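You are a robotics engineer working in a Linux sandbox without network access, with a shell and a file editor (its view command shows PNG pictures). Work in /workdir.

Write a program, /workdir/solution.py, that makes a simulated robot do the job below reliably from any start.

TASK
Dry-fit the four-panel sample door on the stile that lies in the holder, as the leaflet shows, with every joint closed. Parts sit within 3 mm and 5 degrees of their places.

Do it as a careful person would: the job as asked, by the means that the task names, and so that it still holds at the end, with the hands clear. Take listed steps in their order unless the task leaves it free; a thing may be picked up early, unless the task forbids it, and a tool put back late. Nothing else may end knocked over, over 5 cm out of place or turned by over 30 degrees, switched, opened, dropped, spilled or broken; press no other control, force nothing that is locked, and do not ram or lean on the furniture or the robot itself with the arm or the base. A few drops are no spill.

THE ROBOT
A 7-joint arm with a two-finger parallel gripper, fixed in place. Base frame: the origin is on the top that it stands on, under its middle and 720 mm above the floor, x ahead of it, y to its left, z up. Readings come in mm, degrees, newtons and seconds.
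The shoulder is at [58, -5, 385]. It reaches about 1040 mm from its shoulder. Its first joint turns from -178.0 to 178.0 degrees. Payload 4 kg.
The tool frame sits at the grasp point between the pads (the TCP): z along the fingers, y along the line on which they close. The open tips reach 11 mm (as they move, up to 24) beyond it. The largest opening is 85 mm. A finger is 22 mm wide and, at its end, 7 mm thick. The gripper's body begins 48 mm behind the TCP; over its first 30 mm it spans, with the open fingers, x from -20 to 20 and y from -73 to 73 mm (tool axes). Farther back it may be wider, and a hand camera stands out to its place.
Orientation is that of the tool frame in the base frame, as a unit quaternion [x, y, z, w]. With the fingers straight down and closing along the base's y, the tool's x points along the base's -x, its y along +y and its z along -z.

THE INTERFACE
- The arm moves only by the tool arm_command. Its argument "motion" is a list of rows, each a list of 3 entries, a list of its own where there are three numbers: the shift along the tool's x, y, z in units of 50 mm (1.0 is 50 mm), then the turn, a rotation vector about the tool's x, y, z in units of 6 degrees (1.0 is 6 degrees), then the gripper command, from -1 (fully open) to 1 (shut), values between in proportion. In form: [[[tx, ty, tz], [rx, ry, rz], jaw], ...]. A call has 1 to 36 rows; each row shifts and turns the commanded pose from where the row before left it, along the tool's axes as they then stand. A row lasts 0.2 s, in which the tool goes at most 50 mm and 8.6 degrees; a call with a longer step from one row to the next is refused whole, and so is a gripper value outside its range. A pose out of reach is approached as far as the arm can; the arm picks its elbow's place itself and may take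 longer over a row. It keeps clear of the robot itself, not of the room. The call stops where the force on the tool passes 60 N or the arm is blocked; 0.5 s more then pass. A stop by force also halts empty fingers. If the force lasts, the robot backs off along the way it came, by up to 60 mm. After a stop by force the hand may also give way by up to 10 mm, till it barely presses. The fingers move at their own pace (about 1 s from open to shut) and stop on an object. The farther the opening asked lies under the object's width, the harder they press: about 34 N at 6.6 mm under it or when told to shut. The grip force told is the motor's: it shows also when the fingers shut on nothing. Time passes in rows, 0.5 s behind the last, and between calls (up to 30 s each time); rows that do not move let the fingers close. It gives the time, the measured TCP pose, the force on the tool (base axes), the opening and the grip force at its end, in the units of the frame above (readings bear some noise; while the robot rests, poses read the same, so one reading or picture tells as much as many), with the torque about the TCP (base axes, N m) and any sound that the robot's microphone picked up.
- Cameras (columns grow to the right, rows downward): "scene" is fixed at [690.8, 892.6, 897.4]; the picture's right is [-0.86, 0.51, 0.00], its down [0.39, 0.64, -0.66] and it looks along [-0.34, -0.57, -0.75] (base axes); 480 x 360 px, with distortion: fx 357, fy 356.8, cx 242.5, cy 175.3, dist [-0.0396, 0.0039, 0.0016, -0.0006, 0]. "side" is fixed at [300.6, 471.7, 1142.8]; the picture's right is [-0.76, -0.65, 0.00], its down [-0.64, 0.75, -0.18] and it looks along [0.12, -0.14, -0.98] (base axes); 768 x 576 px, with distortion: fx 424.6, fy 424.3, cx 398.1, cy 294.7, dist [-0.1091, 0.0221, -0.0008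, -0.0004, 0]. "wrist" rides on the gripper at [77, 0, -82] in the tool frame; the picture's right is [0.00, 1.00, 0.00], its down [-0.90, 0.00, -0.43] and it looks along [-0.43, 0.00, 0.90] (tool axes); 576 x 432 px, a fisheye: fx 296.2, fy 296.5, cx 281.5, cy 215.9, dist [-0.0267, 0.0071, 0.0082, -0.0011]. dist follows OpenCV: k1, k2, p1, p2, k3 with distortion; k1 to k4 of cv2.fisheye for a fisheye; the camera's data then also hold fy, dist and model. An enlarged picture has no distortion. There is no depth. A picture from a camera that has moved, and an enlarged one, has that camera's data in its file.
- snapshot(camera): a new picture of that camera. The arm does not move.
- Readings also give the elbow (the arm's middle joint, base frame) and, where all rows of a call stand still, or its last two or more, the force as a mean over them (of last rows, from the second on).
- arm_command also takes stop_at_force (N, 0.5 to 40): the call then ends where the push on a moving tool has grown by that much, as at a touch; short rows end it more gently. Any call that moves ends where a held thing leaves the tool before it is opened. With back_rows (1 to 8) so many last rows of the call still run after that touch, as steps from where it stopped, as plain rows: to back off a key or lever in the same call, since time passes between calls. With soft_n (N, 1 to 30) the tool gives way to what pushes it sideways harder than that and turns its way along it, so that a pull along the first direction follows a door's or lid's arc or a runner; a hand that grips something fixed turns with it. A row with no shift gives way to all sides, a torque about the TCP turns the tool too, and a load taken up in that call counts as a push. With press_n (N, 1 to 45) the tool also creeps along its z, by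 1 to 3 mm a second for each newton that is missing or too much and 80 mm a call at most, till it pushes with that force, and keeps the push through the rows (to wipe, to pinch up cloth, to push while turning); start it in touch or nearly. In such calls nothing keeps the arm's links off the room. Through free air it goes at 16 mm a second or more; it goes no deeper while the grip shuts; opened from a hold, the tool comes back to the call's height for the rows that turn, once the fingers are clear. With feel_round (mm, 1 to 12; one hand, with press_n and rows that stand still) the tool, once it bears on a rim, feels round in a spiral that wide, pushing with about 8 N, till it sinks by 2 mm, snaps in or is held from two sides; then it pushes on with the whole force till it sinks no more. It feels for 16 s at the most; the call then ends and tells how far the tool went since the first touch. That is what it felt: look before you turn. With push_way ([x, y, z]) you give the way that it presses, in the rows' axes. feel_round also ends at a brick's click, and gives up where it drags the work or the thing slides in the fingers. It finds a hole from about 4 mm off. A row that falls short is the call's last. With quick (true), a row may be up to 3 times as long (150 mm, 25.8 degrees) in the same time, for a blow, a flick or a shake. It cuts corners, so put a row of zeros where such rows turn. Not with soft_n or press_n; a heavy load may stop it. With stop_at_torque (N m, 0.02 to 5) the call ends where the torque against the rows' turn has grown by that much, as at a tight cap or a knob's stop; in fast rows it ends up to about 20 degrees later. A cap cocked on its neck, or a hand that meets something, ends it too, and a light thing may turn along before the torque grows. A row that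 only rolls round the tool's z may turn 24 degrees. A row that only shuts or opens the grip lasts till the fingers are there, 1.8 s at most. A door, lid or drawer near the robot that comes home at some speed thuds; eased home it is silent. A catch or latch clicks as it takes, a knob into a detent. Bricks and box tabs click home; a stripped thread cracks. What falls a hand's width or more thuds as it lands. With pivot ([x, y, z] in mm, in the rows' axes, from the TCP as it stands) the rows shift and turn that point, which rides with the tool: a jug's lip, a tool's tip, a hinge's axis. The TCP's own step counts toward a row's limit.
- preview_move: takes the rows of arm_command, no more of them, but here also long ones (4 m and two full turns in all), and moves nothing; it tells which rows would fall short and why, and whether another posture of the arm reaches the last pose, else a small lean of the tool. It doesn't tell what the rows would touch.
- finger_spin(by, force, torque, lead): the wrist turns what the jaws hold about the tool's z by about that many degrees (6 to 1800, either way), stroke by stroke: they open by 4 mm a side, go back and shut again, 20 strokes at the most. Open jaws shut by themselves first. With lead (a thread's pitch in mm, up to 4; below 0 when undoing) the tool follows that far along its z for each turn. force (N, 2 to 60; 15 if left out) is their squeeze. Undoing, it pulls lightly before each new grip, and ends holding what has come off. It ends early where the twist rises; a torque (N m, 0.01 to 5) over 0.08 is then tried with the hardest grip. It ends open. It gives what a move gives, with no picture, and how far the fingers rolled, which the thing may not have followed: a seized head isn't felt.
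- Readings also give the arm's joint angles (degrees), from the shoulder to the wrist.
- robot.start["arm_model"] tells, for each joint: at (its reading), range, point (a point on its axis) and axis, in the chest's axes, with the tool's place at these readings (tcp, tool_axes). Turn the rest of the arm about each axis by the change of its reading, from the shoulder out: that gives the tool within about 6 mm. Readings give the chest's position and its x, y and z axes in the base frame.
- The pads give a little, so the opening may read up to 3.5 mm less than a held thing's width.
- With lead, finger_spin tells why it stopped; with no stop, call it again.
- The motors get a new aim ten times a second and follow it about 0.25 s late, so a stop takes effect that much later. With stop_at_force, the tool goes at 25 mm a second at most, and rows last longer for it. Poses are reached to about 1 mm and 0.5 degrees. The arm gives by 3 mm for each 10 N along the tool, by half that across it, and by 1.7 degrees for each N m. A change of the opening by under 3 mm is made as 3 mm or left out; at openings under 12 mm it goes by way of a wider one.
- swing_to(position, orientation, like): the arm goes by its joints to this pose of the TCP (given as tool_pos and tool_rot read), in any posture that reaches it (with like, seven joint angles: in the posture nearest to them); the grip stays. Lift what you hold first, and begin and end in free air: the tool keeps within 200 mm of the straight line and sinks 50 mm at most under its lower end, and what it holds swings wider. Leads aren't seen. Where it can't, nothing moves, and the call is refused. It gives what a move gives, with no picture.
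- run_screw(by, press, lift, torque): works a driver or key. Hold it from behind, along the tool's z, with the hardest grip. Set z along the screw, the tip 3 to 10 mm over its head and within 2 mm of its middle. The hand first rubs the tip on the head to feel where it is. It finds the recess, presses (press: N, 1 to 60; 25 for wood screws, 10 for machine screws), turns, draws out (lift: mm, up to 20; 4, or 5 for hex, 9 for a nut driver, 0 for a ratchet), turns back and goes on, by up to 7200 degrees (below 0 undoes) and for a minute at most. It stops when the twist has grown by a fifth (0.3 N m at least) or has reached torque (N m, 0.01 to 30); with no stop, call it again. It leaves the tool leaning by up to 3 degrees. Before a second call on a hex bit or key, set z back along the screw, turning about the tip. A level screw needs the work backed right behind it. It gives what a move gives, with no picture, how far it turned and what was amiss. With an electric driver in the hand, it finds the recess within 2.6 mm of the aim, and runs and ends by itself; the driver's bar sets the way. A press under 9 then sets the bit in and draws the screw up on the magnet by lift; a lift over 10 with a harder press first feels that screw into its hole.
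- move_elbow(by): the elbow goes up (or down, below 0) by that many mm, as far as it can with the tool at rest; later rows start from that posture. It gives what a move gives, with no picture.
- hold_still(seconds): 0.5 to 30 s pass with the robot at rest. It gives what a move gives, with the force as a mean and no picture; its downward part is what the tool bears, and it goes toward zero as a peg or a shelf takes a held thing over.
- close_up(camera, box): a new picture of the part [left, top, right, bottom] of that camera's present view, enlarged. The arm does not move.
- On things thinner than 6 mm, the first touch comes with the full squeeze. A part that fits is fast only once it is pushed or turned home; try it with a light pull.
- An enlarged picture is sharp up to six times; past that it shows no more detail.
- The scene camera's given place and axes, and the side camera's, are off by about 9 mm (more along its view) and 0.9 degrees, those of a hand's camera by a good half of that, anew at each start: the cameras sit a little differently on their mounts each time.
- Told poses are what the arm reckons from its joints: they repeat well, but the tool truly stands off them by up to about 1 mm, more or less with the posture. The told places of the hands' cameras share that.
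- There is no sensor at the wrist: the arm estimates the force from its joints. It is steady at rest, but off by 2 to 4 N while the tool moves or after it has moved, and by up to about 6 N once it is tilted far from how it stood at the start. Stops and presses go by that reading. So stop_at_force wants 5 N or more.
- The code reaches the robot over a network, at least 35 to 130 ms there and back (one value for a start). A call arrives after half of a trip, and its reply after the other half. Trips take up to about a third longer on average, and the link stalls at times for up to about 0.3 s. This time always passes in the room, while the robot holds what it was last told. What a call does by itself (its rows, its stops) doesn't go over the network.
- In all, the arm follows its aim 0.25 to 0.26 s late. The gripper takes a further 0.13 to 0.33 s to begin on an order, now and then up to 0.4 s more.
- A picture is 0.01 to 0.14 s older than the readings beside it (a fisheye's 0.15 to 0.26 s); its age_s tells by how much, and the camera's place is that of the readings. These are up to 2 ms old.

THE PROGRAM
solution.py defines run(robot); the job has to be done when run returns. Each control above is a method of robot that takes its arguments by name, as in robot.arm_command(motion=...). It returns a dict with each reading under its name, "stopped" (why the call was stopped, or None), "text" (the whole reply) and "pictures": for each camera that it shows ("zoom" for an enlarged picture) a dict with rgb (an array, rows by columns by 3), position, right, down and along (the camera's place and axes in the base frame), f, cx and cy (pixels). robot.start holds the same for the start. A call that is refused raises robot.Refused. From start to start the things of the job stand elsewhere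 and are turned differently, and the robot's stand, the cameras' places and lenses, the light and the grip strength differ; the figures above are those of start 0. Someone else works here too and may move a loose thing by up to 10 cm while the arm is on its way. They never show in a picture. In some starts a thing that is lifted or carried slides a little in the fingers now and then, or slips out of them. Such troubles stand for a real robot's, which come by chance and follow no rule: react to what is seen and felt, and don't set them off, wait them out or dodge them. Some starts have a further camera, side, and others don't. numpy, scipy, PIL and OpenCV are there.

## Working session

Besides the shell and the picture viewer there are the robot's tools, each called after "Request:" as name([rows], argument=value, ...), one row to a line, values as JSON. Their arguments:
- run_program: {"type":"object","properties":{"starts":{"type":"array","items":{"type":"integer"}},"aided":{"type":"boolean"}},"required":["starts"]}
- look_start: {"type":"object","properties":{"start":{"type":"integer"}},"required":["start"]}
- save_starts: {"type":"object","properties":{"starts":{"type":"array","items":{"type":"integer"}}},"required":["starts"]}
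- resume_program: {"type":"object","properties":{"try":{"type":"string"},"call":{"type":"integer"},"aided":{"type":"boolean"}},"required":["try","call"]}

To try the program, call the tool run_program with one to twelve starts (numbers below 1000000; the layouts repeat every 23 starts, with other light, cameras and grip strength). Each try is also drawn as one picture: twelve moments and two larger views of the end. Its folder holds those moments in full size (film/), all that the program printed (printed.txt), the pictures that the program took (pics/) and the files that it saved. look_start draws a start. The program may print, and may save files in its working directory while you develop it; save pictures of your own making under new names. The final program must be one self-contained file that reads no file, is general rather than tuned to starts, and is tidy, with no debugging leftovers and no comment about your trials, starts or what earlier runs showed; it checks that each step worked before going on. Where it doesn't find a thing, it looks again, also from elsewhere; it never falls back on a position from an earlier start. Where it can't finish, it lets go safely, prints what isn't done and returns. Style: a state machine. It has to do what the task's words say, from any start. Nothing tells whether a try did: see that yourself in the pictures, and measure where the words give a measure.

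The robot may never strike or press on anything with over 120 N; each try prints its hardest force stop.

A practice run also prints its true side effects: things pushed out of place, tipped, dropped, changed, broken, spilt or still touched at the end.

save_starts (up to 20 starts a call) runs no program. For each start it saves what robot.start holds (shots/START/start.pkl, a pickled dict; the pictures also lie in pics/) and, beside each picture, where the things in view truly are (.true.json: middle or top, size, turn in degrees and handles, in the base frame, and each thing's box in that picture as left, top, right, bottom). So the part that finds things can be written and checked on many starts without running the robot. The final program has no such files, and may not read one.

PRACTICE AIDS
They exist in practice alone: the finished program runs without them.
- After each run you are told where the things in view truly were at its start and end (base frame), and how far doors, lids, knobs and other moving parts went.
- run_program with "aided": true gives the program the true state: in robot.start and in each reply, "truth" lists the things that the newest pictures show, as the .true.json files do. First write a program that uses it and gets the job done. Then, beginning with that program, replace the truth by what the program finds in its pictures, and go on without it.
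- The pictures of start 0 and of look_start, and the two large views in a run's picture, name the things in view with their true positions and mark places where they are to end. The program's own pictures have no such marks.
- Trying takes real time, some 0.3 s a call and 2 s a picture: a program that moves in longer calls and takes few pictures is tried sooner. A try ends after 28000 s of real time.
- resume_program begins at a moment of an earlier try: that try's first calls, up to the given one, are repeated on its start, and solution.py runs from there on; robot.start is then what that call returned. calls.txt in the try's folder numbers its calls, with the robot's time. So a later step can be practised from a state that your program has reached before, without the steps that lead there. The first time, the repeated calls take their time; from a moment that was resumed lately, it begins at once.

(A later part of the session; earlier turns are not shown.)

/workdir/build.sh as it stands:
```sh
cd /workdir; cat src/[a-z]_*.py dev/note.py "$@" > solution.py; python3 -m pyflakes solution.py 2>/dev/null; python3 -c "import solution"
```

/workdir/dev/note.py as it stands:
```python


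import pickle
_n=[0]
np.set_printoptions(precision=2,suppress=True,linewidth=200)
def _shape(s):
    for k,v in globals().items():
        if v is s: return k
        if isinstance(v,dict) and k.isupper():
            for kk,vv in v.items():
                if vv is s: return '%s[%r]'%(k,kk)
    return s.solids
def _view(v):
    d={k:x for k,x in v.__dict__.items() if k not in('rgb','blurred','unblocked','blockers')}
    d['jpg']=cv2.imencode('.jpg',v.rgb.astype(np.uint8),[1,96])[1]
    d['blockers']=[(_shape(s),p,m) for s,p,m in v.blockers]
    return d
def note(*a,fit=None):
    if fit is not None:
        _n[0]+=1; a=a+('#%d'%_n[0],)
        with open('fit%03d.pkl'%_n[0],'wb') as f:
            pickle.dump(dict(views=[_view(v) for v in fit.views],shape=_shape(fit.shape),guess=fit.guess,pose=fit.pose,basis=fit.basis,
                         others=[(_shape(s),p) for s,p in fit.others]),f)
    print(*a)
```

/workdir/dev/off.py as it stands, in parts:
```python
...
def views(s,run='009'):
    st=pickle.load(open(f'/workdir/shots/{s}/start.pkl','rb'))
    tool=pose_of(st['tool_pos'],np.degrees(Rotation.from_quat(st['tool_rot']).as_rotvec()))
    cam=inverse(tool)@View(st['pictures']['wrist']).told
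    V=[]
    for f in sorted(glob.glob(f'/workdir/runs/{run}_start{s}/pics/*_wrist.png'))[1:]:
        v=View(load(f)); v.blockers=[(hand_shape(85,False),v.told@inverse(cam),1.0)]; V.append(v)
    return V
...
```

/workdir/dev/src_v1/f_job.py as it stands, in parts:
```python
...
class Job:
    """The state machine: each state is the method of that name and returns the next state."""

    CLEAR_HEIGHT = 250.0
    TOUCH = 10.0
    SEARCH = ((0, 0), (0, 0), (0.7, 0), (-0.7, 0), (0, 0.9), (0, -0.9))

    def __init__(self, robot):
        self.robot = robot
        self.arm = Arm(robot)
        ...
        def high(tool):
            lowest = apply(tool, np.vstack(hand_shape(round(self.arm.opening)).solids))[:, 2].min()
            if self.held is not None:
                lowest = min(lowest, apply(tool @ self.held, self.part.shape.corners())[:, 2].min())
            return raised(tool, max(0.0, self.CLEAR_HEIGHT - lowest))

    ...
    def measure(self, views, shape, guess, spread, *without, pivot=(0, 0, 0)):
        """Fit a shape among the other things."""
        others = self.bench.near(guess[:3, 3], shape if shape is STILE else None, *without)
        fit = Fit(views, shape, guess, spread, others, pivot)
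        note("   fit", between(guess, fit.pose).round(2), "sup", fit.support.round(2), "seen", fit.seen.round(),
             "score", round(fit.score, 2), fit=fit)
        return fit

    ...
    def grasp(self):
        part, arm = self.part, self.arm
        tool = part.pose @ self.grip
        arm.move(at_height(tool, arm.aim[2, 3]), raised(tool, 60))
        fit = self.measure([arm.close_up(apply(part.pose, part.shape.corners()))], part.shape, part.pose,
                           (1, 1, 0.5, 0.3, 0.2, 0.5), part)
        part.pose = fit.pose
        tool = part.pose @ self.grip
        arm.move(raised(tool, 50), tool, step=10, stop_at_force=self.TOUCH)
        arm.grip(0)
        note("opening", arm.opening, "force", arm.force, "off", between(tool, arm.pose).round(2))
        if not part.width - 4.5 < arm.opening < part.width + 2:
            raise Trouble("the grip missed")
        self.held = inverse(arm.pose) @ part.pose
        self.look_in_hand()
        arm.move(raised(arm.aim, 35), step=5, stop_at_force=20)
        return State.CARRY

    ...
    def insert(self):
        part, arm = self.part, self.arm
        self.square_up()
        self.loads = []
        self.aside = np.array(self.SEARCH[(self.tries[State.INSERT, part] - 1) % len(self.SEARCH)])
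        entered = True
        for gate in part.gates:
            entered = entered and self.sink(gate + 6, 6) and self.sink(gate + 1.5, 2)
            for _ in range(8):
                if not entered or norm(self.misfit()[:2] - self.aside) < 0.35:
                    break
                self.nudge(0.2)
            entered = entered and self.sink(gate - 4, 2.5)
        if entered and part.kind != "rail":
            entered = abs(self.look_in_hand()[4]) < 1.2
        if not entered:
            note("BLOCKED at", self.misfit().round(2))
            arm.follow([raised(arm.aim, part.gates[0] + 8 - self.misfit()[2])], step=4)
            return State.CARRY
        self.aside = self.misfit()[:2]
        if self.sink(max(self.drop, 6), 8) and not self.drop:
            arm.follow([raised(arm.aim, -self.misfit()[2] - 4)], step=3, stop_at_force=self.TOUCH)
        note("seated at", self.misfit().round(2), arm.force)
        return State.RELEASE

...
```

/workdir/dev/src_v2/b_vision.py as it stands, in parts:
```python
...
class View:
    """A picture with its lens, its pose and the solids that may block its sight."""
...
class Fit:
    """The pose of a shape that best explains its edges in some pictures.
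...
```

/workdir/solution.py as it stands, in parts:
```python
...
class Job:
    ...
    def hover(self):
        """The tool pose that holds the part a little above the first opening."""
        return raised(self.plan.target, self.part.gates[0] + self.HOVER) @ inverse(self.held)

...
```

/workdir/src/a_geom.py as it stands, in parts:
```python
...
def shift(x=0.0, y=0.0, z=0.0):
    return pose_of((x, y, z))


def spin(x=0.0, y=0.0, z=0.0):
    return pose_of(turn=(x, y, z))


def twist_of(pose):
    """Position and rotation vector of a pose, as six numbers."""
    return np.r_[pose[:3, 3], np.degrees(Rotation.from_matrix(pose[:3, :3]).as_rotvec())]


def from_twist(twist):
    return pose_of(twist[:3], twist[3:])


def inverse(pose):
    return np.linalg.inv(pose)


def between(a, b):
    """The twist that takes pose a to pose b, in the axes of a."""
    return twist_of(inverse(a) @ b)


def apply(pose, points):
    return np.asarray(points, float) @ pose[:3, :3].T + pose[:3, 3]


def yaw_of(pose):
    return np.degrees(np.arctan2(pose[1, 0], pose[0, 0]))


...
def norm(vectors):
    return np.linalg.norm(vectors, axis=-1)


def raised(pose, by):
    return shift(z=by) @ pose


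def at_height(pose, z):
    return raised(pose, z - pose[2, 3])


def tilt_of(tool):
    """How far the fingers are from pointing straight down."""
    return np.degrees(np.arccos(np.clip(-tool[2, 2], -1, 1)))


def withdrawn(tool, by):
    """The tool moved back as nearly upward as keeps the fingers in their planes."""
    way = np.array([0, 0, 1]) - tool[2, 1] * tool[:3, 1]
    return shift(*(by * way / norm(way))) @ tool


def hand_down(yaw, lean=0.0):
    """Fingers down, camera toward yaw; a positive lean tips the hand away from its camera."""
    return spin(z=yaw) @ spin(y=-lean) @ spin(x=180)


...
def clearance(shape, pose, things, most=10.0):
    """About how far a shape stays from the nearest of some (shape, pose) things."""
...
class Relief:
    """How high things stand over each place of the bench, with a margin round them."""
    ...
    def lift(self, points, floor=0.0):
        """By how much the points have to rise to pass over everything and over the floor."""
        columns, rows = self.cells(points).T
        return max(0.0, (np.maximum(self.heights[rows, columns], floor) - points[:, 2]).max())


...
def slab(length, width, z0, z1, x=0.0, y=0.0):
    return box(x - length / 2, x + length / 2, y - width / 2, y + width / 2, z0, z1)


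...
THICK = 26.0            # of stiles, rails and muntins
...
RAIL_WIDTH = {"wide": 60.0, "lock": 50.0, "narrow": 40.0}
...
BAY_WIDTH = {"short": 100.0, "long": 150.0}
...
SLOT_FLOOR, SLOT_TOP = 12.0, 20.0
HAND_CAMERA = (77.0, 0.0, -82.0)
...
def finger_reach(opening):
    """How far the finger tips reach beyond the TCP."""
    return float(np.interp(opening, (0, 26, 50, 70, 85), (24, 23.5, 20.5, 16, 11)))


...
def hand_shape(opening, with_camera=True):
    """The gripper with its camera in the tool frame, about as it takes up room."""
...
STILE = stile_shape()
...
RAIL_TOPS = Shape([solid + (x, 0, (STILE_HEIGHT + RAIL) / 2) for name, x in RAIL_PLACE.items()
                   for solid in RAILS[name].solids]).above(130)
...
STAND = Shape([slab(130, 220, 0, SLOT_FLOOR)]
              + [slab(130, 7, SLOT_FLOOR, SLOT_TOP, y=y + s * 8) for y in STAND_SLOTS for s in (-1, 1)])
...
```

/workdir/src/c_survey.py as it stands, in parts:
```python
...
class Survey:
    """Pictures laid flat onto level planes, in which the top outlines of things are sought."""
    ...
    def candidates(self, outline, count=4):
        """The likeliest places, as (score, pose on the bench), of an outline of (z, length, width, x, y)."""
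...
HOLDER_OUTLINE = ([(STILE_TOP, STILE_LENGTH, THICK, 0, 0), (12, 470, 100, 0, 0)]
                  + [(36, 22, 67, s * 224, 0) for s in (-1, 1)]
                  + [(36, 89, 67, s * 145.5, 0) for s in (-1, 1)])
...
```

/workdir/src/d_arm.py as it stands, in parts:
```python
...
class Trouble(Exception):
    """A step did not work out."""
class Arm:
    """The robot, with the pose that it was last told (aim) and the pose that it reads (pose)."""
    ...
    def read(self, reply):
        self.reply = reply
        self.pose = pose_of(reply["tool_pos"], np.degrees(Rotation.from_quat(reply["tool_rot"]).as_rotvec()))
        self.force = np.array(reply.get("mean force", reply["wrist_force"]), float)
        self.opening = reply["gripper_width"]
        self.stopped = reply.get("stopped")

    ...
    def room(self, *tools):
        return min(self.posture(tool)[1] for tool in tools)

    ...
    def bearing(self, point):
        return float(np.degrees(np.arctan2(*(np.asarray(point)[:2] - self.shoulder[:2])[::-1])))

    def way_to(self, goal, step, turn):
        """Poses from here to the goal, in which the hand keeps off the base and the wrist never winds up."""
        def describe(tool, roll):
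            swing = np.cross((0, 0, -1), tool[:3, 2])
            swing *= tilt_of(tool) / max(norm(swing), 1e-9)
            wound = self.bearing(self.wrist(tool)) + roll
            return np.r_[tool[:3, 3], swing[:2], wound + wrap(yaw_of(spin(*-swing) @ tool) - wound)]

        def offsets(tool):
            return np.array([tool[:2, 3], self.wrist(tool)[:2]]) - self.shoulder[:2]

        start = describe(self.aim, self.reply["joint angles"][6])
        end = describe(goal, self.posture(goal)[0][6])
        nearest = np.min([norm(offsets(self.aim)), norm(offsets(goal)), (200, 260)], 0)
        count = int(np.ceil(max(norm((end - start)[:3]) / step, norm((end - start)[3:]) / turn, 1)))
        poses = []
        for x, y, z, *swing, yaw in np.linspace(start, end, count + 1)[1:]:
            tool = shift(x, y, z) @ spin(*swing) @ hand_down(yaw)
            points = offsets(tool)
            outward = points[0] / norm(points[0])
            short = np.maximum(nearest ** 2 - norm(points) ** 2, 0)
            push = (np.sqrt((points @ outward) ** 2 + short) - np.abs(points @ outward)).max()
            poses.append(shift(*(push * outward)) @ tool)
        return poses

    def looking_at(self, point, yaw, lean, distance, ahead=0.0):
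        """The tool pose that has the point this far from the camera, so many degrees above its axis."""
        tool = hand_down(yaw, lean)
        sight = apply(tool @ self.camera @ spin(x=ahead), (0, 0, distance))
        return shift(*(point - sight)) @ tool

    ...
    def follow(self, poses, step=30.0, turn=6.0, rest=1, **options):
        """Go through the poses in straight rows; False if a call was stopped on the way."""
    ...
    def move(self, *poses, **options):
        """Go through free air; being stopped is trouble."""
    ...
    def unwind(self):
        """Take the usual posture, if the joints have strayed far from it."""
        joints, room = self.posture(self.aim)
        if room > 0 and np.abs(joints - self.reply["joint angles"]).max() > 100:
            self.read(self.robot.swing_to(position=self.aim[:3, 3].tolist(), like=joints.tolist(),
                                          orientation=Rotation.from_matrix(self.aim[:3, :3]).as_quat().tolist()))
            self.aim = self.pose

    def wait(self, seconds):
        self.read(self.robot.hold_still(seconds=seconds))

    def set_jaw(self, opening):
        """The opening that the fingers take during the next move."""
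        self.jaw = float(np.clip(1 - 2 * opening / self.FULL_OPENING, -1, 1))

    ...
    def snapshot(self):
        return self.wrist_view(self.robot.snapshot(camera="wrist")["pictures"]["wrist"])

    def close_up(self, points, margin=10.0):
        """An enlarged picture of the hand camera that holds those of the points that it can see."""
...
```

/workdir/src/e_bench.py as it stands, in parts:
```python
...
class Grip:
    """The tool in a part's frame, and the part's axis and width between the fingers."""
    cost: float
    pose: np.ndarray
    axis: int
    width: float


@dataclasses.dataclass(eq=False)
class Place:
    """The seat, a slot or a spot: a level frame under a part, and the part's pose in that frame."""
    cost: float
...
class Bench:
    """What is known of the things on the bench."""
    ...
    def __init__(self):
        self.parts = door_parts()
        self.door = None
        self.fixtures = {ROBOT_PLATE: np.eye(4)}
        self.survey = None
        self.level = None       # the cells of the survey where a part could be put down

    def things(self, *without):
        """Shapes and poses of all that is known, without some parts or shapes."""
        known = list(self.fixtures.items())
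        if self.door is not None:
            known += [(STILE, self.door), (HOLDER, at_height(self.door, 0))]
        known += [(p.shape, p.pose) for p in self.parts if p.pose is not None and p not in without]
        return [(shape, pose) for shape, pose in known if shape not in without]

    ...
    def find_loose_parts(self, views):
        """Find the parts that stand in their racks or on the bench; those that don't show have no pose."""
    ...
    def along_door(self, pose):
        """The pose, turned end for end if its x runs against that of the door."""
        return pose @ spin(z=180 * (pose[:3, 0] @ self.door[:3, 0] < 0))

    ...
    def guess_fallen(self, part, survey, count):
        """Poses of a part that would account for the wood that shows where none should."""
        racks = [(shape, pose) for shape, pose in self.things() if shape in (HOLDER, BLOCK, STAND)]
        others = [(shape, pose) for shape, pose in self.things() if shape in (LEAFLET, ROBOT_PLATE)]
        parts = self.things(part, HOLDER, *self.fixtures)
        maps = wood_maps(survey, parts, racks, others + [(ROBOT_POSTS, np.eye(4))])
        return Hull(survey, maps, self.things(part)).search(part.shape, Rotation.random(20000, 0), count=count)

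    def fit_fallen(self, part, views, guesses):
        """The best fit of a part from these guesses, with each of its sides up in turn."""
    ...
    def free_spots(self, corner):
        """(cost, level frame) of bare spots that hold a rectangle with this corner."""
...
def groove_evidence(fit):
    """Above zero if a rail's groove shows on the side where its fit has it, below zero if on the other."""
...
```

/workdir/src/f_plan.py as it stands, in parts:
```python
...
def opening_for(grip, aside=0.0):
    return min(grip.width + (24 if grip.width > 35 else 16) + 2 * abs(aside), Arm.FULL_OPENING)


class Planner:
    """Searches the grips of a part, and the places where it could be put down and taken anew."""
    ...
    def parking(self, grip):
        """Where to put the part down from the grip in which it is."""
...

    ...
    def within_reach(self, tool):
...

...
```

View /tmp/a.png

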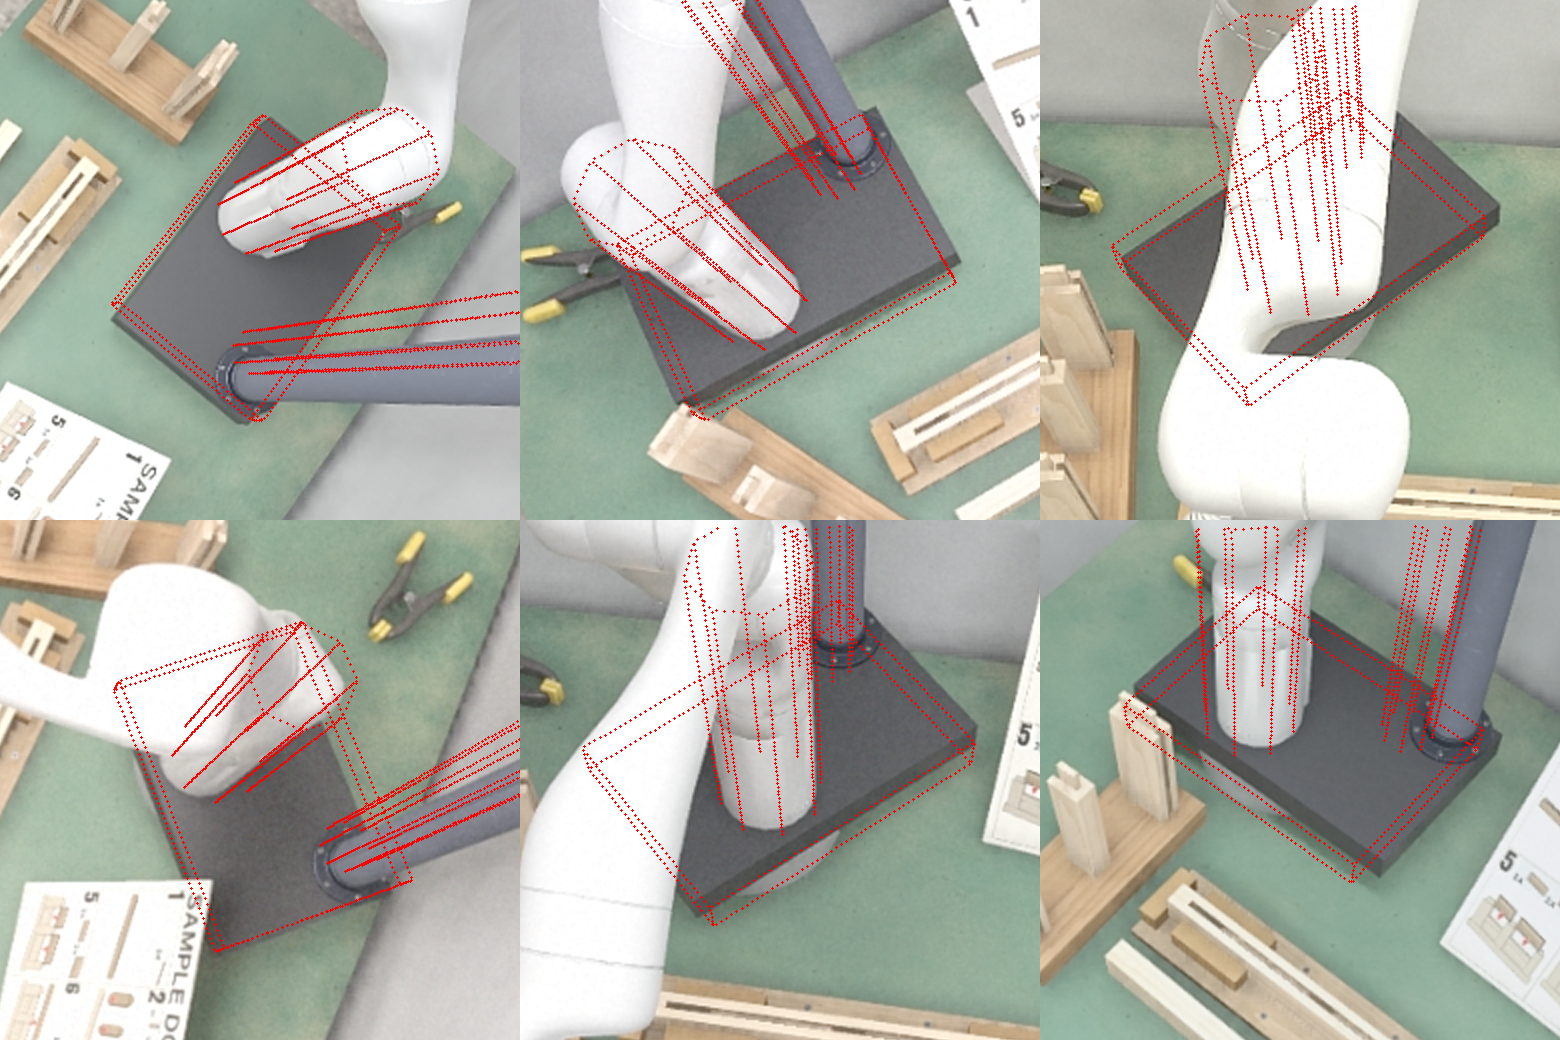

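```bash
cd /workdir && ls runs/016_start1/pics | head -30 | tr '\n' ' '; rm src/h_job.txt
cat > src/g_steer.py <<'EOF'


# ----------------------------------------------------------------------------
# Steering a held part into its place
# ----------------------------------------------------------------------------

class Steering:
    """Takes a held part down over a place, and learns on the way by how much the arm misses."""

    TOUCH = 10.0        # N: ends a move that should meet nothing
    BEARING = 7.0       # N: tells that the part rests on something
    CORNER_LEAD = 6.0   # by how much one corner of a panel or muntin goes in ahead of the other

    def __init__(self, arm, part, grip, place, aside):
        self.arm, self.part, self.grip, self.place, self.aside = arm, part, grip, place, np.array(aside)
        self.half_length = np.abs(place.rest[0, :3]) @ part.shape.high
        self.trim = self.last_trim = np.zeros(6)
        self.tilt = 0.0
        self.free = 0.0

    def misfit(self):
        """The twist from the place to the held part, taken at its foot."""
        return between(self.place.site, self.arm.pose @ self.part.held @ inverse(self.place.rest))

    def height(self):
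        return self.misfit()[2]

    def bears(self):
        return bool(self.arm.stopped) or self.arm.force[2] - self.free > self.BEARING

    def steer(self, x, height, gain=(0.5, 0.5, 0.3, 0, 0, 0), **options):
        """Take the part's foot to a point over the place; gives what is missing."""
        goal = np.r_[self.aside + (x, 0), height, 0, self.tilt, 0]
        tool = self.place.site @ from_twist(goal + self.trim) @ self.place.rest @ inverse(self.part.held)
        self.arm.follow([tool], step=6, turn=1.5, rest=2, **options)
        if not self.grip.holds(self.arm.opening):
            raise Trouble("the part slipped out")
        error = goal - self.misfit()
        self.last_trim, self.trim = self.trim, np.clip(self.trim + np.multiply(gain, error), -2, 2)
        note("      steer", goal[:3].round(1), error.round(2), self.arm.force.round(1))
        return error

    def sink(self, x, height, **options):
        self.steer(x, height, (0.3, 0.3, 0, 0, 0, 0), **options)

    def square_up(self, height):
        """Turn the part in free air until it stands as it should."""
        slack = np.array([0.5, 1.5, 1]) * np.r_[1, [min(np.degrees(0.35 / self.half_length), 0.4)] * 2]
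        for count in range(14):
            error = self.steer(0, height, (0.5,) * 6)
            if (np.abs(error[3:]) < slack * (1 + count / 14)).all():
                self.trim[3:] = self.last_trim[3:]
                break
        note("   square", count, error.round(2))
        self.steer(0, height - 4)
        self.free = self.arm.force[2]

    def pass_gate(self, x, gate):
        """Line the part up just over an opening and ease it in; False if it comes to bear on something."""
        height = min(self.height(), gate + 7)
        for count in range(8):
            height = max(height - 2.5, min(height, gate + 2.4) - 0.15)
            error = self.steer(x, height)
            if height < gate + 2.6 and norm(error[:2]) < 0.3 + 0.04 * count:
                break
        self.trim[:2] = self.last_trim[:2]
        self.sink(x, gate - 0.8)
        self.sink(x, gate - 3.6)
        return not self.bears()

    def enter_square(self, gates):
        return all(self.pass_gate(0, gate) for gate in gates)

    def enter_corner_first(self, gates):
        """Go down between the tenons, and into one groove ahead of the other."""
        tenons, shoulder, lead = gates[0], gates[1], self.CORNER_LEAD / 2
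        self.steer(0, tenons - 8, stop_at_force=self.TOUCH)
        if self.arm.stopped or not (self.pass_gate(-2.0, shoulder + lead) and self.pass_gate(1.3, shoulder - lead)):
            return False
        for depth in (2, 6) * (gates[-1] < shoulder):
            self.steer(0, gates[-1] - depth, stop_at_force=self.TOUCH)
            if self.arm.stopped:
                return False
        return True

    def lower(self, short, force):
        """Go down until the part bears with this force, or is that far short of its place."""
        for height in np.r_[np.arange(self.height() - 30, short + 8, -30), short or -3.5]:
            self.sink(0, height, stop_at_force=force)
            if self.arm.stopped:
                break
        note("seated at", self.misfit().round(2), self.arm.force, self.arm.stopped)
EOF
cat > src/h_job.py <<'EOF'


# ----------------------------------------------------------------------------
# The job
# ----------------------------------------------------------------------------

State = enum.Enum("State", "FIND_DOOR CALIBRATE SURVEY HUNT CHOOSE APPROACH GRASP CARRY ALIGN ENTER LOWER "
                           "RELEASE INSPECT PRESS PARK SET_DOWN RECOVER GIVE_UP CLEAR END")


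class Job:
    """The state machine: each state is the method of that name and returns the next state."""

    HAND_HEIGHT = 245.0     # of the empty hand over the bench while it travels
    CARRY_HEIGHT = 65.0     # least height of a carried part
    HOVER = 22.0            # of a part over its first opening
    OPEN_JOINT = 1.8        # a joint that gapes by more is pressed home
    ACROSS = (0, 0, 0.9, -0.9, 0, 1.7, -1.7)        # offsets to try, one after another,
    ALONG = (0, 1.6, -1.6, 3.2, -3.2, 0, 4.8, -4.8)   # where a part does not go in
    LOOKOUTS = ((0, -40), (-90, 110), (80, -130), (40, 40))
    MOST_TRIES = 30

    def __init__(self, robot):
        self.robot = robot
        self.arm = Arm(robot)
        self.bench = Bench()
        self.part = self.plan = self.steering = None
        self.tries = collections.Counter()

    def run(self):
        state = State.FIND_DOOR
        while state is not State.END:
            if self.count(state) > self.MOST_TRIES and state not in (State.GIVE_UP, State.CLEAR):
                state = State.GIVE_UP
            note("==", state.name, self.part.name if self.part else "", self.arm.reply["t"], self.arm.reply["joint angles"])
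            try:
                state = getattr(self, state.name.lower())()
            except (Trouble, self.robot.Refused) as trouble:
                print(f"{state.name}: {trouble}")
                state = {State.GIVE_UP: State.CLEAR, State.CLEAR: State.END}.get(state, State.RECOVER)
        left = ", ".join(part.name for part in self.bench.loose())
        print(f"Not done, still to fit: {left}." if left else "The door is fitted, with every joint closed.")

    def count(self, event):
        """How often this has now happened with the present part."""
        self.tries[event, self.part] += 1
        return self.tries[event, self.part]

    def carrying(self):
        return self.part is not None and self.part.held is not None

    # -- getting about and looking

    def hand_points(self):
        return hand_shape(round(self.arm.opening)).points

    def travel(self, goal, step=30.0):
        """Go up, over everything on the way and down to the goal; a carried part stays as low as it can."""
        arm, body = self.arm, self.hand_points()
        if self.carrying():
            relief, floor = Relief(self.bench.things(self.part)), self.CARRY_HEIGHT
            body = np.vstack([body, apply(self.part.held, self.part.shape.points)])
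            way = [arm.aim] + arm.way_to(at_height(goal, arm.aim[2, 3]), 0.8 * step, 5.5)
        else:
            relief, floor = Relief(self.bench.things()), self.HAND_HEIGHT
            way = [arm.aim] + arm.way_to(goal, 0.9 * step, 7.5)
        heights = np.array([tool[2, 3] + relief.lift(apply(tool, body), floor) for tool in way])
        heights = np.maximum(heights, np.r_[heights[1:], 0])
        heights = np.maximum.accumulate(heights) if self.carrying() else np.maximum(heights, np.r_[0, heights[:-1]])
        arm.move(*map(at_height, way, heights), goal, step=step, turn=8)

    def look_from(self, *tools):
        """Go to the first of these poses that is well within reach, and stay over the things there."""
        relief = Relief(self.bench.things())
        tools = [raised(tool, relief.lift(apply(tool, self.hand_points()))) for tool in tools]
        tool = max(tools, key=lambda tool: min(self.arm.room(tool), 10))
        if self.arm.room(tool) < 0:
            return False
        self.travel(tool, step=45)
        return True

    def overlook(self, points):
        """Pictures of the bench round some points, from high up."""
        arm, views = self.arm, []
        for point in points:
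            yaw = arm.bearing(point)
            middle = np.r_[point[:2], 0] + 40 * spin(z=yaw)[:3, 0]
            if self.look_from(*(arm.looking_at(middle, yaw, lean, 500, 25 - lean) for lean in (12, 20, 28, 2))):
                views.append(arm.snapshot())
        return views

    def look_round(self, point, radius):
        """Enlarged pictures of a place from all the sides that the arm can get to."""
        arm, views = self.arm, []
        for turn, leans in ((-90, (-3, 8, 18)), (0, (-3, 8, 18)), (0, (35, 25)), (90, (-3, 8, 18))):
            yaw = arm.bearing(point) + turn
            if self.look_from(*(arm.looking_at(point, yaw, lean, 370, 8 + max(lean - 20, 0)) for lean in leans)):
                views.append(arm.close_up(point + radius * np.vstack([np.eye(3), -np.eye(3)])))
        return views

    def measure(self, views, shape, guess, spread, *without, pivot=(0, 0, 0)):
        """Fit a shape among the other things."""
        fit = Fit(views, shape, guess, spread, self.bench.near(apply(guess, pivot), *without), pivot)
        note("   fit", between(guess, fit.pose).round(2), "sup", fit.support.round(2), "seen", fit.seen.round(),
             "score", round(fit.score, 2), fit=fit)
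        return fit

    # -- finding things

    def find_door(self):
        """Look for the holder in the fixed picture, or else all round with the hand camera."""
        if self.count("door") == 1:
            views = [View(self.robot.snapshot(camera="scene")["pictures"]["scene"])]
        else:
            views = self.overlook([apply(spin(z=yaw), (420, 0, 0)) for yaw in (-60, -20, 20, 60)])
        for _, holder in Survey(views).candidates(HOLDER_OUTLINE, 3):
            views = self.overlook([apply(holder, (x, 0, 0)) for x in (-120, 120)])
            if self.bench.find_door(views, holder[:3, 3]):
                return State.CALIBRATE
        return State.FIND_DOOR if self.tries["door", None] < 3 else State.GIVE_UP

    def calibrate(self):
        """Find how the hand camera sits, and the door's exact place, from six views of its ends."""
        arm, bench = self.arm, self.bench
        sightings = []
        for x, turn, lean, distance in ((180, -80, 10, 230), (180, 0, 25, 420), (180, 80, 10, 330),
                                        (-170, 80, 10, 330), (-170, 0, -15, 420), (-170, -80, 10, 330)):
            point = apply(bench.door, (x, 0, 20))
            yaw = arm.bearing(point) + turn
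            if self.look_from(*(arm.looking_at(point, yaw, lean + extra, distance) for extra in (0, -12, 12, -24))):
                view = arm.close_up(apply(bench.door, slab(120, 30, 0, 20, x)))
                fit = self.measure([view], STILE, bench.door, (5, 5, 5, 0.8, 0.8, 0.8), STILE, pivot=(x, 0, 20))
                sightings += [(view, fit)] * (fit.score > 0.6)
        if len(sightings) >= 4:
            mount, door, worst = calibrate(sightings, bench.door)
            note("mount", twist_of(mount).round(2), "door", twist_of(door).round(2), worst)
            if worst < 10:
                arm.mount, bench.door, bench.calibrated = mount, door, True
                return State.SURVEY
        return State.FIND_DOOR

    def survey(self):
        """Find the loose parts; each time that one stays missing, look from elsewhere."""
        x, y = self.LOOKOUTS[self.tries["missing", self.part] % len(self.LOOKOUTS)]
        views = self.overlook([apply(self.bench.door, (x + along, y, 0)) for along in (-380, -170, 0, 170, 380)])
        note("survey", job=self, views=views)
        self.bench.find_loose_parts(views)
        note([(p.name, None if p.pose is None else twist_of(p.pose).round(1).tolist()) for p in self.bench.loose()])
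        return State.HUNT if any(part.pose is None for part in self.bench.loose()) else State.CHOOSE

    def hunt(self):
        """Find the parts that have fallen, wherever and however they lie."""
        bench = self.bench
        missing = [part for part in bench.loose() if part.pose is None]
        for part in sorted(missing, key=lambda part: -part.shape.high.prod()):
            for guess in bench.guess_fallen(part, bench.survey, 1):
                views = self.look_round(guess[:3, 3], part.shape.high.max() + 45)
                note("hunt", part.name, twist_of(guess).round(), job=self, views=views)
                guesses = bench.guess_fallen(part, Survey(views + bench.survey.views, guess[:3, 3], 450), 3)
                fit = bench.fit_fallen(part, views, guesses) if views and guesses else None
                if fit and fit.score > 0.65:
                    note("found", twist_of(fit.pose).round(1), fit.score, fit.support.round(2), fit=fit)
                    part.pose, part.astray = bench.along_door(fit.pose) if part.kind == "stile" else fit.pose, True
        return State.CHOOSE

    def choose(self):
        """Take up the next part in the leaflet's order: within a step, first what lies astray."""
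        loose = self.bench.loose()
        if not loose:
            return State.CLEAR
        due = [part for part in loose if part.step == loose[0].step]
        if any(part.pose is None for part in due):
            return State.SURVEY if self.count("missing") < 2 * len(self.LOOKOUTS) else State.GIVE_UP
        self.part = max(due, key=lambda part: (part.astray, part.seat[0, 3] * (part.kind == "rail")))
        return State.APPROACH

    def not_there(self):
        """The part is not where it was thought to be."""
        self.part.pose = None
        self.part.astray |= self.count("not there") > 2
        return State.SURVEY

    # -- picking up

    def approach(self):
        """Plan a grip, and look at the part from over it."""
        part, arm = self.part, self.arm
        self.plan = plan = Planner(arm, self.bench, part).plan()
        if plan is None:
            print(f"No grip on the {part.name} is within reach.")
            return self.not_there() if self.count("no grip") < 3 else State.GIVE_UP
        part.pose = plan.source
        note("plan", round(plan.cost, 1), twist_of(plan.grip.pose).round(), plan.grip.axis, "aside", plan.aside, "short", plan.short,
             plan.place.kind, twist_of(plan.place.target).round(), "tilts", tilt_of(part.pose @ plan.grip.pose), tilt_of(plan.place.target @ plan.grip.pose))
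        arm.set_jaw(opening_for(plan.grip, plan.aside))
        tool = part.pose @ plan.grip.pose
        above = raised(tool, {"rail": 75, "stile": 335}.get(part.kind, 150))
        if part.kind != "rail" and tilt_of(tool) < 31:
            above = shift(*(0.7 * (part.pose[:3, 3] - apply(above, HAND_CAMERA))[:2])) @ above
        if not self.look_from(above, raised(tool, 150), raised(tool, 70)):
            raise Trouble("the part is out of reach")
        view = arm.close_up(apply(part.pose, part.shape.points), 14)
        fit = self.measure([view], part.shape, part.pose, self.spread_of_rest((3, 3, 1.5, 0.7, 0.3, 1.5)), part)
        if fit.score < 0.6 or fit.support[:3][fit.seen[:3] > 6].min(initial=1) < 0.4:
            return self.not_there()
        part.pose = fit.pose
        if part.kind == "rail" and len(part.twins) == 2 and not part.astray and groove_evidence(fit) < 0:
            part.pose = fit.pose @ spin(z=180)
            return State.APPROACH
        return State.GRASP

    def spread_of_rest(self, upright):
        """How far off the part's pose may be; given for a part that stands upright."""
        if self.part.astray:
            return np.repeat(0.6 * np.reshape(upright, (2, 3)).max(1), 3)
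        return upright

    def grasp(self):
        """Look once more from near by, take the part and lift it."""
        part, arm, plan = self.part, self.arm, self.plan
        offset = plan.grip.pose @ shift(y=plan.aside)
        near = withdrawn(part.pose @ offset, 60)
        arm.move(at_height(near, max(arm.aim[2, 3], near[2, 3])), near)
        view = arm.close_up(apply(part.pose, part.shape.points))
        fit = self.measure([view], part.shape, part.pose, self.spread_of_rest((1, 1, 0.7, 0.3, 0.2, 0.5)), part)
        if fit.score < 0.6:
            return self.not_there()
        part.pose = fit.pose
        tool = part.pose @ offset
        arm.follow([withdrawn(tool, 50), tool], step=10, stop_at_force=Steering.TOUCH)
        if norm(between(tool, arm.pose)[:3]) > 5:
            raise Trouble("the hand met something on its way down")
        arm.follow([raised(arm.aim, 1.5)] * bool(arm.stopped), rest=0) 
        arm.grip(0)
        note("opening", arm.opening, "force", arm.force, "off", between(tool, arm.pose).round(2))
        if not plan.grip.holds(arm.opening):
            raise Trouble("the grip missed")
        part.held = shift(y=plan.aside) @ inverse(arm.pose) @ part.pose
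        if not self.look_in_hand(1.0 if part.astray else 0.3):
            part.held = None
            raise Trouble("the part is not in the fingers as it should be")
        arm.move(raised(arm.aim, 35), step=5, stop_at_force=20)
        return State.CARRY

    def look_in_hand(self, slide=1.0):
        """Find how the part sits in the fingers, where it may have slid or swung; False if it doesn't show."""
        part, arm, grip = self.part, self.arm, self.plan.grip
        view = arm.close_up(apply(arm.pose @ part.held, part.shape.points), 18)
        tool = view.told @ inverse(arm.camera)
        closing, plumb = np.eye(3)[grip.axis], np.abs((tool @ part.held)[2, :3])
        spread = np.r_[np.maximum(2 - 0.8 * closing, 4 * plumb), 2.5 * closing + (1 - closing) * (0.7 - 0.3 * plumb)]
        spread = np.minimum(spread, np.maximum(slide * spread, (1.2, 1.2, 1.2, 0.6, 0.6, 0.6)))
        pivot = apply(inverse(part.held), (0, 0, 5))
        for swing, sag in ((0, 0), (0, 10), (7, 4), (-7, 4), (15, 4), (-15, 4), (0, 20), (25, 4), (-25, 4)):
            guess = raised(tool @ shift(z=5) @ spin(y=swing) @ shift(z=-5) @ part.held, -sag)
            fit = self.measure([view], part.shape, guess, spread, part, pivot=pivot)
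            if fit.score > 0.72:
                part.pose, part.held = fit.pose, inverse(tool) @ fit.pose
                note("   in hand", twist_of(grip.pose @ part.held).round(2))
                return True
        return False

    # -- carrying and fitting

    def gates(self):
        """The heights over its place at which the part has to find an opening."""
        return {"seat": self.part.gates, "slot": [SLOT_TOP - SLOT_FLOOR], "spot": [0.0]}[self.plan.place.kind]

    def hover(self):
        """The tool pose that holds the part a little above the first opening."""
        return raised(self.plan.place.target, self.gates()[0] + self.HOVER) @ inverse(self.part.held)

    def carry(self):
        self.travel(self.hover())
        return State.ALIGN

    def sight_stand(self):
        stand = self.bench.fixtures[STAND]
        view = self.arm.close_up(apply(self.plan.place.site, slab(150, 130, -12, 8)))
        return self.measure([view], STAND, stand, (2, 2, 0.7, 0.1, 0.1, 0.7), STAND,
                            pivot=apply(inverse(stand), self.plan.place.site[:3, 3]))

    def sight_mortise(self):
        door, x = self.bench.door, self.part.seat[0, 3]
        view = self.arm.close_up(apply(door, slab(RAIL_WIDTH[self.part.size] + 50, THICK, 10, 30, x)))
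        return self.measure([view], STILE, door, (1.5, 1.5, 0.5, 0.1, 0.05, 0.1), STILE, pivot=(x, 0, 20))

    def sight_rails(self):
        """Fit the tops of the rails: the one ahead of the hand, or for the top stile all three."""
        part, arm, bench = self.part, self.arm, self.bench
        views, hover = [], self.hover()
        camera = hover @ arm.camera @ arm.mount
        rails = sorted(bench.rails(), key=lambda rail: norm(rail.pose[:2, 3] - camera[:2, 3]))
        if part.kind != "stile":
            rails = [max((rail for rail in rails if abs(rail.seat[0, 3] - part.seat[0, 3]) < 120),
                         key=lambda rail: (rail.pose[:3, 3] - hover[:3, 3]) @ hover[:3, 0])]
        for rail in rails:
            if part.kind == "stile":
                top = apply(rail.pose, (0, 0, 80))
                rays = [camera[:3, :3] @ (side * 0.4, -0.12, 1) for side in (-1, 1)]
                tools = [shift(*(top - camera[:3, 3] - ray * (top[2] - camera[2, 3]) / ray[2])) @ hover
                         for ray in rays]
                arm.move(max(tools, key=lambda tool: min(arm.room(tool), 10)), rest=2)
            views.append(arm.close_up(apply(rail.pose, slab(RAIL_WIDTH[rail.size], THICK, 50, 94))))
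            views[-1].blockers.append((part.shape, arm.pose @ part.held, 0.6))
        if part.kind == "stile":
            arm.move(hover)
        x = np.mean([rail.seat[0, 3] for rail in rails])
        spread = (1.5, 1.5, 0.7, 0.1, 0.05, 0.3 if part.kind == "stile" else 0.03)
        return self.measure(views, RAIL_TOPS, bench.door, spread, part, *bench.rails(), pivot=(x, 0, 170))

    def align(self):
        """See the part and its place with the hand turned as it now is, and square the part up over it."""
        part, place = self.part, self.plan.place
        if not self.look_in_hand():
            return State.SET_DOWN
        if place.kind != "spot":
            fit = (self.sight_stand() if place.kind == "slot" else
                   self.sight_mortise() if part.kind == "rail" else self.sight_rails())
            if fit.score > 0.5:
                place = dataclasses.replace(place, site=fit.pose @ inverse(fit.guess) @ place.site)
            elif self.count("unseen") > 3:
                return State.SET_DOWN
        aside = (self.ALONG[self.tries["along", part] % len(self.ALONG)],
                 self.ACROSS[self.tries["across", part] % len(self.ACROSS)])
        self.steering = Steering(self.arm, part, self.plan.grip, place, aside)
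        if place.kind == "seat" and not part.tenoned:
            self.steering.tilt = np.degrees(Steering.CORNER_LEAD / (BAY_WIDTH[part.size] + 6))
        self.steering.square_up(self.gates()[0] + 12)
        return State.LOWER if place.kind == "spot" else State.ENTER

    def enter(self):
        """Ease the part through its openings; where it bears on something, lift it and start anew."""
        part, steering, gates = self.part, self.steering, self.gates()
        if self.plan.place.kind == "slot":
            entered = steering.enter_square(gates)
        else:
            entered = steering.enter_square(gates) if part.tenoned else steering.enter_corner_first(gates)
            entered = entered and self.runs_in(gates[-1] - 7)
        if entered:
            return State.LOWER
        height = steering.height()
        note("BLOCKED at", steering.misfit().round(2), self.arm.force, steering.free)
        self.count("along" if part.tenoned and height < gates[0] - 5 else "across")
        self.arm.follow([raised(self.arm.aim, gates[0] + self.HOVER - height)], step=4)
        return State.ALIGN if self.count("blocked") % 8 else State.PARK

    def runs_in(self, height):
        """Whether the part goes on to this height freely, and without swinging in the fingers."""
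        part, steering = self.part, self.steering
        steering.tilt = 0.0
        steering.sink(0, height, stop_at_force=Steering.TOUCH)
        if self.arm.stopped or self.arm.force[2] - steering.free > Steering.BEARING + 2:
            return False
        before = part.held
        if part.kind != "rail":
            self.look_in_hand()
        return np.radians(abs(between(before, part.held)[4])) * part.shape.high[0] < 2.0

    def lower(self):
        self.steering.aside *= self.part.tenoned
        self.steering.lower(self.plan.short, 12 if self.plan.place.kind == "seat" else 7)
        return State.RELEASE

    def let_go(self):
        arm = self.arm
        arm.follow([at_height(arm.aim, arm.pose[2, 3])], rest=0)
        arm.grip(min(self.plan.grip.width + 16, Arm.FULL_OPENING))
        self.part.pose, self.part.held = arm.pose @ self.part.held, None
        self.part.astray = True
        arm.move(withdrawn(arm.aim, 60), step=10)

    def release(self):
        self.let_go()
        return State.INSPECT if self.plan.place.kind == "seat" else State.CHOOSE

    # -- checking

    def find_in_door(self):
        """The part's fit at or over its seat, with the seat as the same picture has it."""
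        part, arm, bench = self.part, self.arm, self.bench
        seat = bench.door @ part.seat
        for sides in ((-90, 90), (90, -90), (-55, -125)):
            if not self.look_from(*(arm.looking_at(seat[:3, 3], yaw_of(seat) + side, lean, 330, 10)
                                    for side in sides for lean in (-30, -20, -8))):
                continue
            below = apply(bench.door, slab(2 * part.shape.high[0], THICK, 10, 20, part.seat[0, 3]))
            view = arm.close_up(np.vstack([apply(seat, part.shape.points), below]), 14)
            part.pose = seat
            door = self.measure([view], STILE, bench.door, (0.5, 1, 1, 0.05, 0.05, 0.05), STILE).pose
            best = None
            for rise in np.arange(0, part.gates[0] + 6, 12):
                fit = self.measure([view], part.shape, raised(door @ part.seat, rise), (1, 0.5, 4, 0.4, 1, 0.3), part)
                best = fit if best is None or fit.score > best.score else best
                if best.score > 0.8:
                    break
            if best.score > 0.7:
                return best.pose, door @ part.seat
        return None, seat

    def inspect(self):
        """See that the part is home; else press it there, take it anew or go looking for it."""
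        part = self.part
        part.pose, seat = self.find_in_door()
        if part.pose is None:
            return State.SURVEY
        ends = apply(inverse(seat) @ part.pose, [(side * part.shape.high[0], 0, 0) for side in (-1, 1)])
        gap, presses = ends[:, 2].max(), self.tries[State.PRESS, part]
        note("gap", ends[:, 2].round(2))
        if gap < self.OPEN_JOINT + min(0.4 * presses, 1.0):
            part.fitted, part.pose = True, self.bench.door @ part.seat
            return State.CHOOSE
        if gap < part.gates[-1] - 2 and self.count("open joint") % 4:
            return State.PRESS
        return State.APPROACH

    def press(self):
        """Push the part home with the shut fingers, toward the end that stands higher."""
        part, arm = self.part, self.arm
        half, _, top = part.shape.high
        point = apply(part.pose, (np.clip(part.pose[2, 0] * half, -0.6, 0.6) * half * (part.kind != "rail"), 0, top))
        gap = point[2] - (self.bench.door @ part.seat)[2, 3] - top
        planner = Planner(arm, self.bench, part)
        tools = [shift(*point) @ hand_down(yaw_of(self.bench.door) + side, lean) @ shift(z=-finger_reach(0))
                 for lean in (0, 12, 24, -12) for side in (0, 180, 90, -90)]
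        tool = next((tool for tool in tools if planner.within_reach(tool)
                     and clearance(hand_shape(0), raised(tool, -gap), planner.things) > 3), None)
        if tool is None:
            return State.APPROACH
        arm.set_jaw(0)
        self.travel(raised(tool, 15))
        arm.follow([raised(tool, -gap - 12)], step=5, stop_at_force=25)
        arm.move(raised(arm.aim, 40), step=10)
        return State.INSPECT

    # -- when something goes wrong

    def park(self):
        """Put a part that will not go in down somewhere, so as to take it anew."""
        part, grip = self.part, self.plan.grip
        plan = Planner(self.arm, self.bench, part).parking(Grip(0, inverse(part.held), grip.axis, grip.width))
        self.plan = plan or self.plan
        return State.CARRY

    def set_down(self):
        """Lower the part, turned as it is, onto the barest spot within reach, and let go."""
        part, arm = self.part, self.arm
        corners = apply(arm.aim @ part.held, part.shape.corners())
        reach = (corners.max(0) - corners.min(0)) / 2
        for _, site in sorted(self.bench.free_spots((*[norm(reach[:2]) / 2] * 2, 0)), key=lambda spot: spot[0]):
            tool = shift(*(site[:3, 3] - corners.mean(0) + (0, 0, reach[2]))) @ arm.aim
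            if arm.room(tool, raised(tool, 250)) > 2 and clearance(hand_shape(85), tool, self.bench.things(part)) > 5:
                self.travel(raised(tool, 45))
                break
        arm.follow([at_height(arm.aim, 0)], step=5, stop_at_force=8)
        self.let_go()
        part.pose = None
        return State.SURVEY

    def recover(self):
        """Back off; carry on if the part is still in the fingers, else see where things now are."""
        part, arm = self.part, self.arm
        arm.wait(1.5)
        if self.carrying() and self.plan.grip.holds(arm.opening):
            arm.follow([raised(arm.aim, 25)], step=5, stop_at_force=25)
            return State.CARRY if self.count("hitch") % 4 else State.SET_DOWN
        over_seat = self.carrying() and norm((self.bench.door @ part.seat - arm.pose @ part.held)[:2, 3]) < 25
        if self.carrying():
            part.pose, part.held, part.astray = None, None, True
        if self.plan is not None:
            arm.grip(opening_for(self.plan.grip, self.plan.aside))
        arm.follow([withdrawn(arm.aim, 40)], step=10)
        arm.follow([raised(arm.aim, Relief(self.bench.things()).lift(apply(arm.aim, self.hand_points()), 300))])
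        arm.unwind()
        if not self.bench.calibrated:
            return State.FIND_DOOR
        return State.INSPECT if over_seat else State.SURVEY

    def give_up(self):
        if self.carrying():
            self.set_down()
        return State.CLEAR

    def clear(self):
        """Take the hand well clear of the door."""
        arm = self.arm
        arm.move(raised(arm.aim, Relief(self.bench.things()).lift(apply(arm.aim, self.hand_points()), 300)))
        return State.END


def run(robot):
    Job(robot).run()
EOF
python3 - <<'EOF'
p='/workdir/src/e_bench.py'; s=open(p).read()
s=s.replace('''    axis: int
    width: float

''','''    axis: int
    width: float

    def holds(self, opening):
        return self.width - 4.5 < opening < self.width + 2.5

''')
s=s.replace('''        self.door = None
        self.fixtures''','''        self.door = None
        self.calibrated = False
        self.fixtures''')
open(p,'w').write(s)
p='/workdir/dev/note.py'; s=open(p).read()
s=s.replace("def note(*a,fit=None):\n","""def note(*a,fit=None,job=None,views=None):
    if job is not None:
        _n[0]+=1; a=a+('#%d'%_n[0],); b=job.bench
        with open('job%03d.pkl'%_n[0],'wb') as f:
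            pickle.dump(dict(views=[_view(v) for v in views],door=b.door,mount=job.arm.mount,fixtures={_shape(k):v for k,v in b.fixtures.items()},
                parts=[(p.pose,p.astray,p.fitted) for p in b.parts],reply={k:v for k,v in job.arm.reply.items() if k!='pictures'}),f)
""")
open(p,'w').write(s)
EOF
cat > dev/x_survey.py <<'EOF'

def _choose(self): return State.CLEAR
Job.choose=_choose
Job.hunt=_choose
EOF
sh build.sh dev/x_survey.py
```

```text
000_scene.json 000_scene.png 000_side.json 000_side.png 000_wrist.json 000_wrist.png 003_wrist.json 003_wrist.png 005_wrist.json 005_wrist.png 008_zoom.json 008_zoom.png 012_zoom.json 012_zoom.png 014_zoom.json 014_zoom.png 017_zoom.json 017_zoom.png 019_zoom.json 019_zoom.png 022_zoom.json 022_zoom.png 024_wrist.json 024_wrist.png 027_wrist.json 027_wrist.png 029_wrist.json 029_wrist.png 031_wrist.json 031_wrist.png 
```

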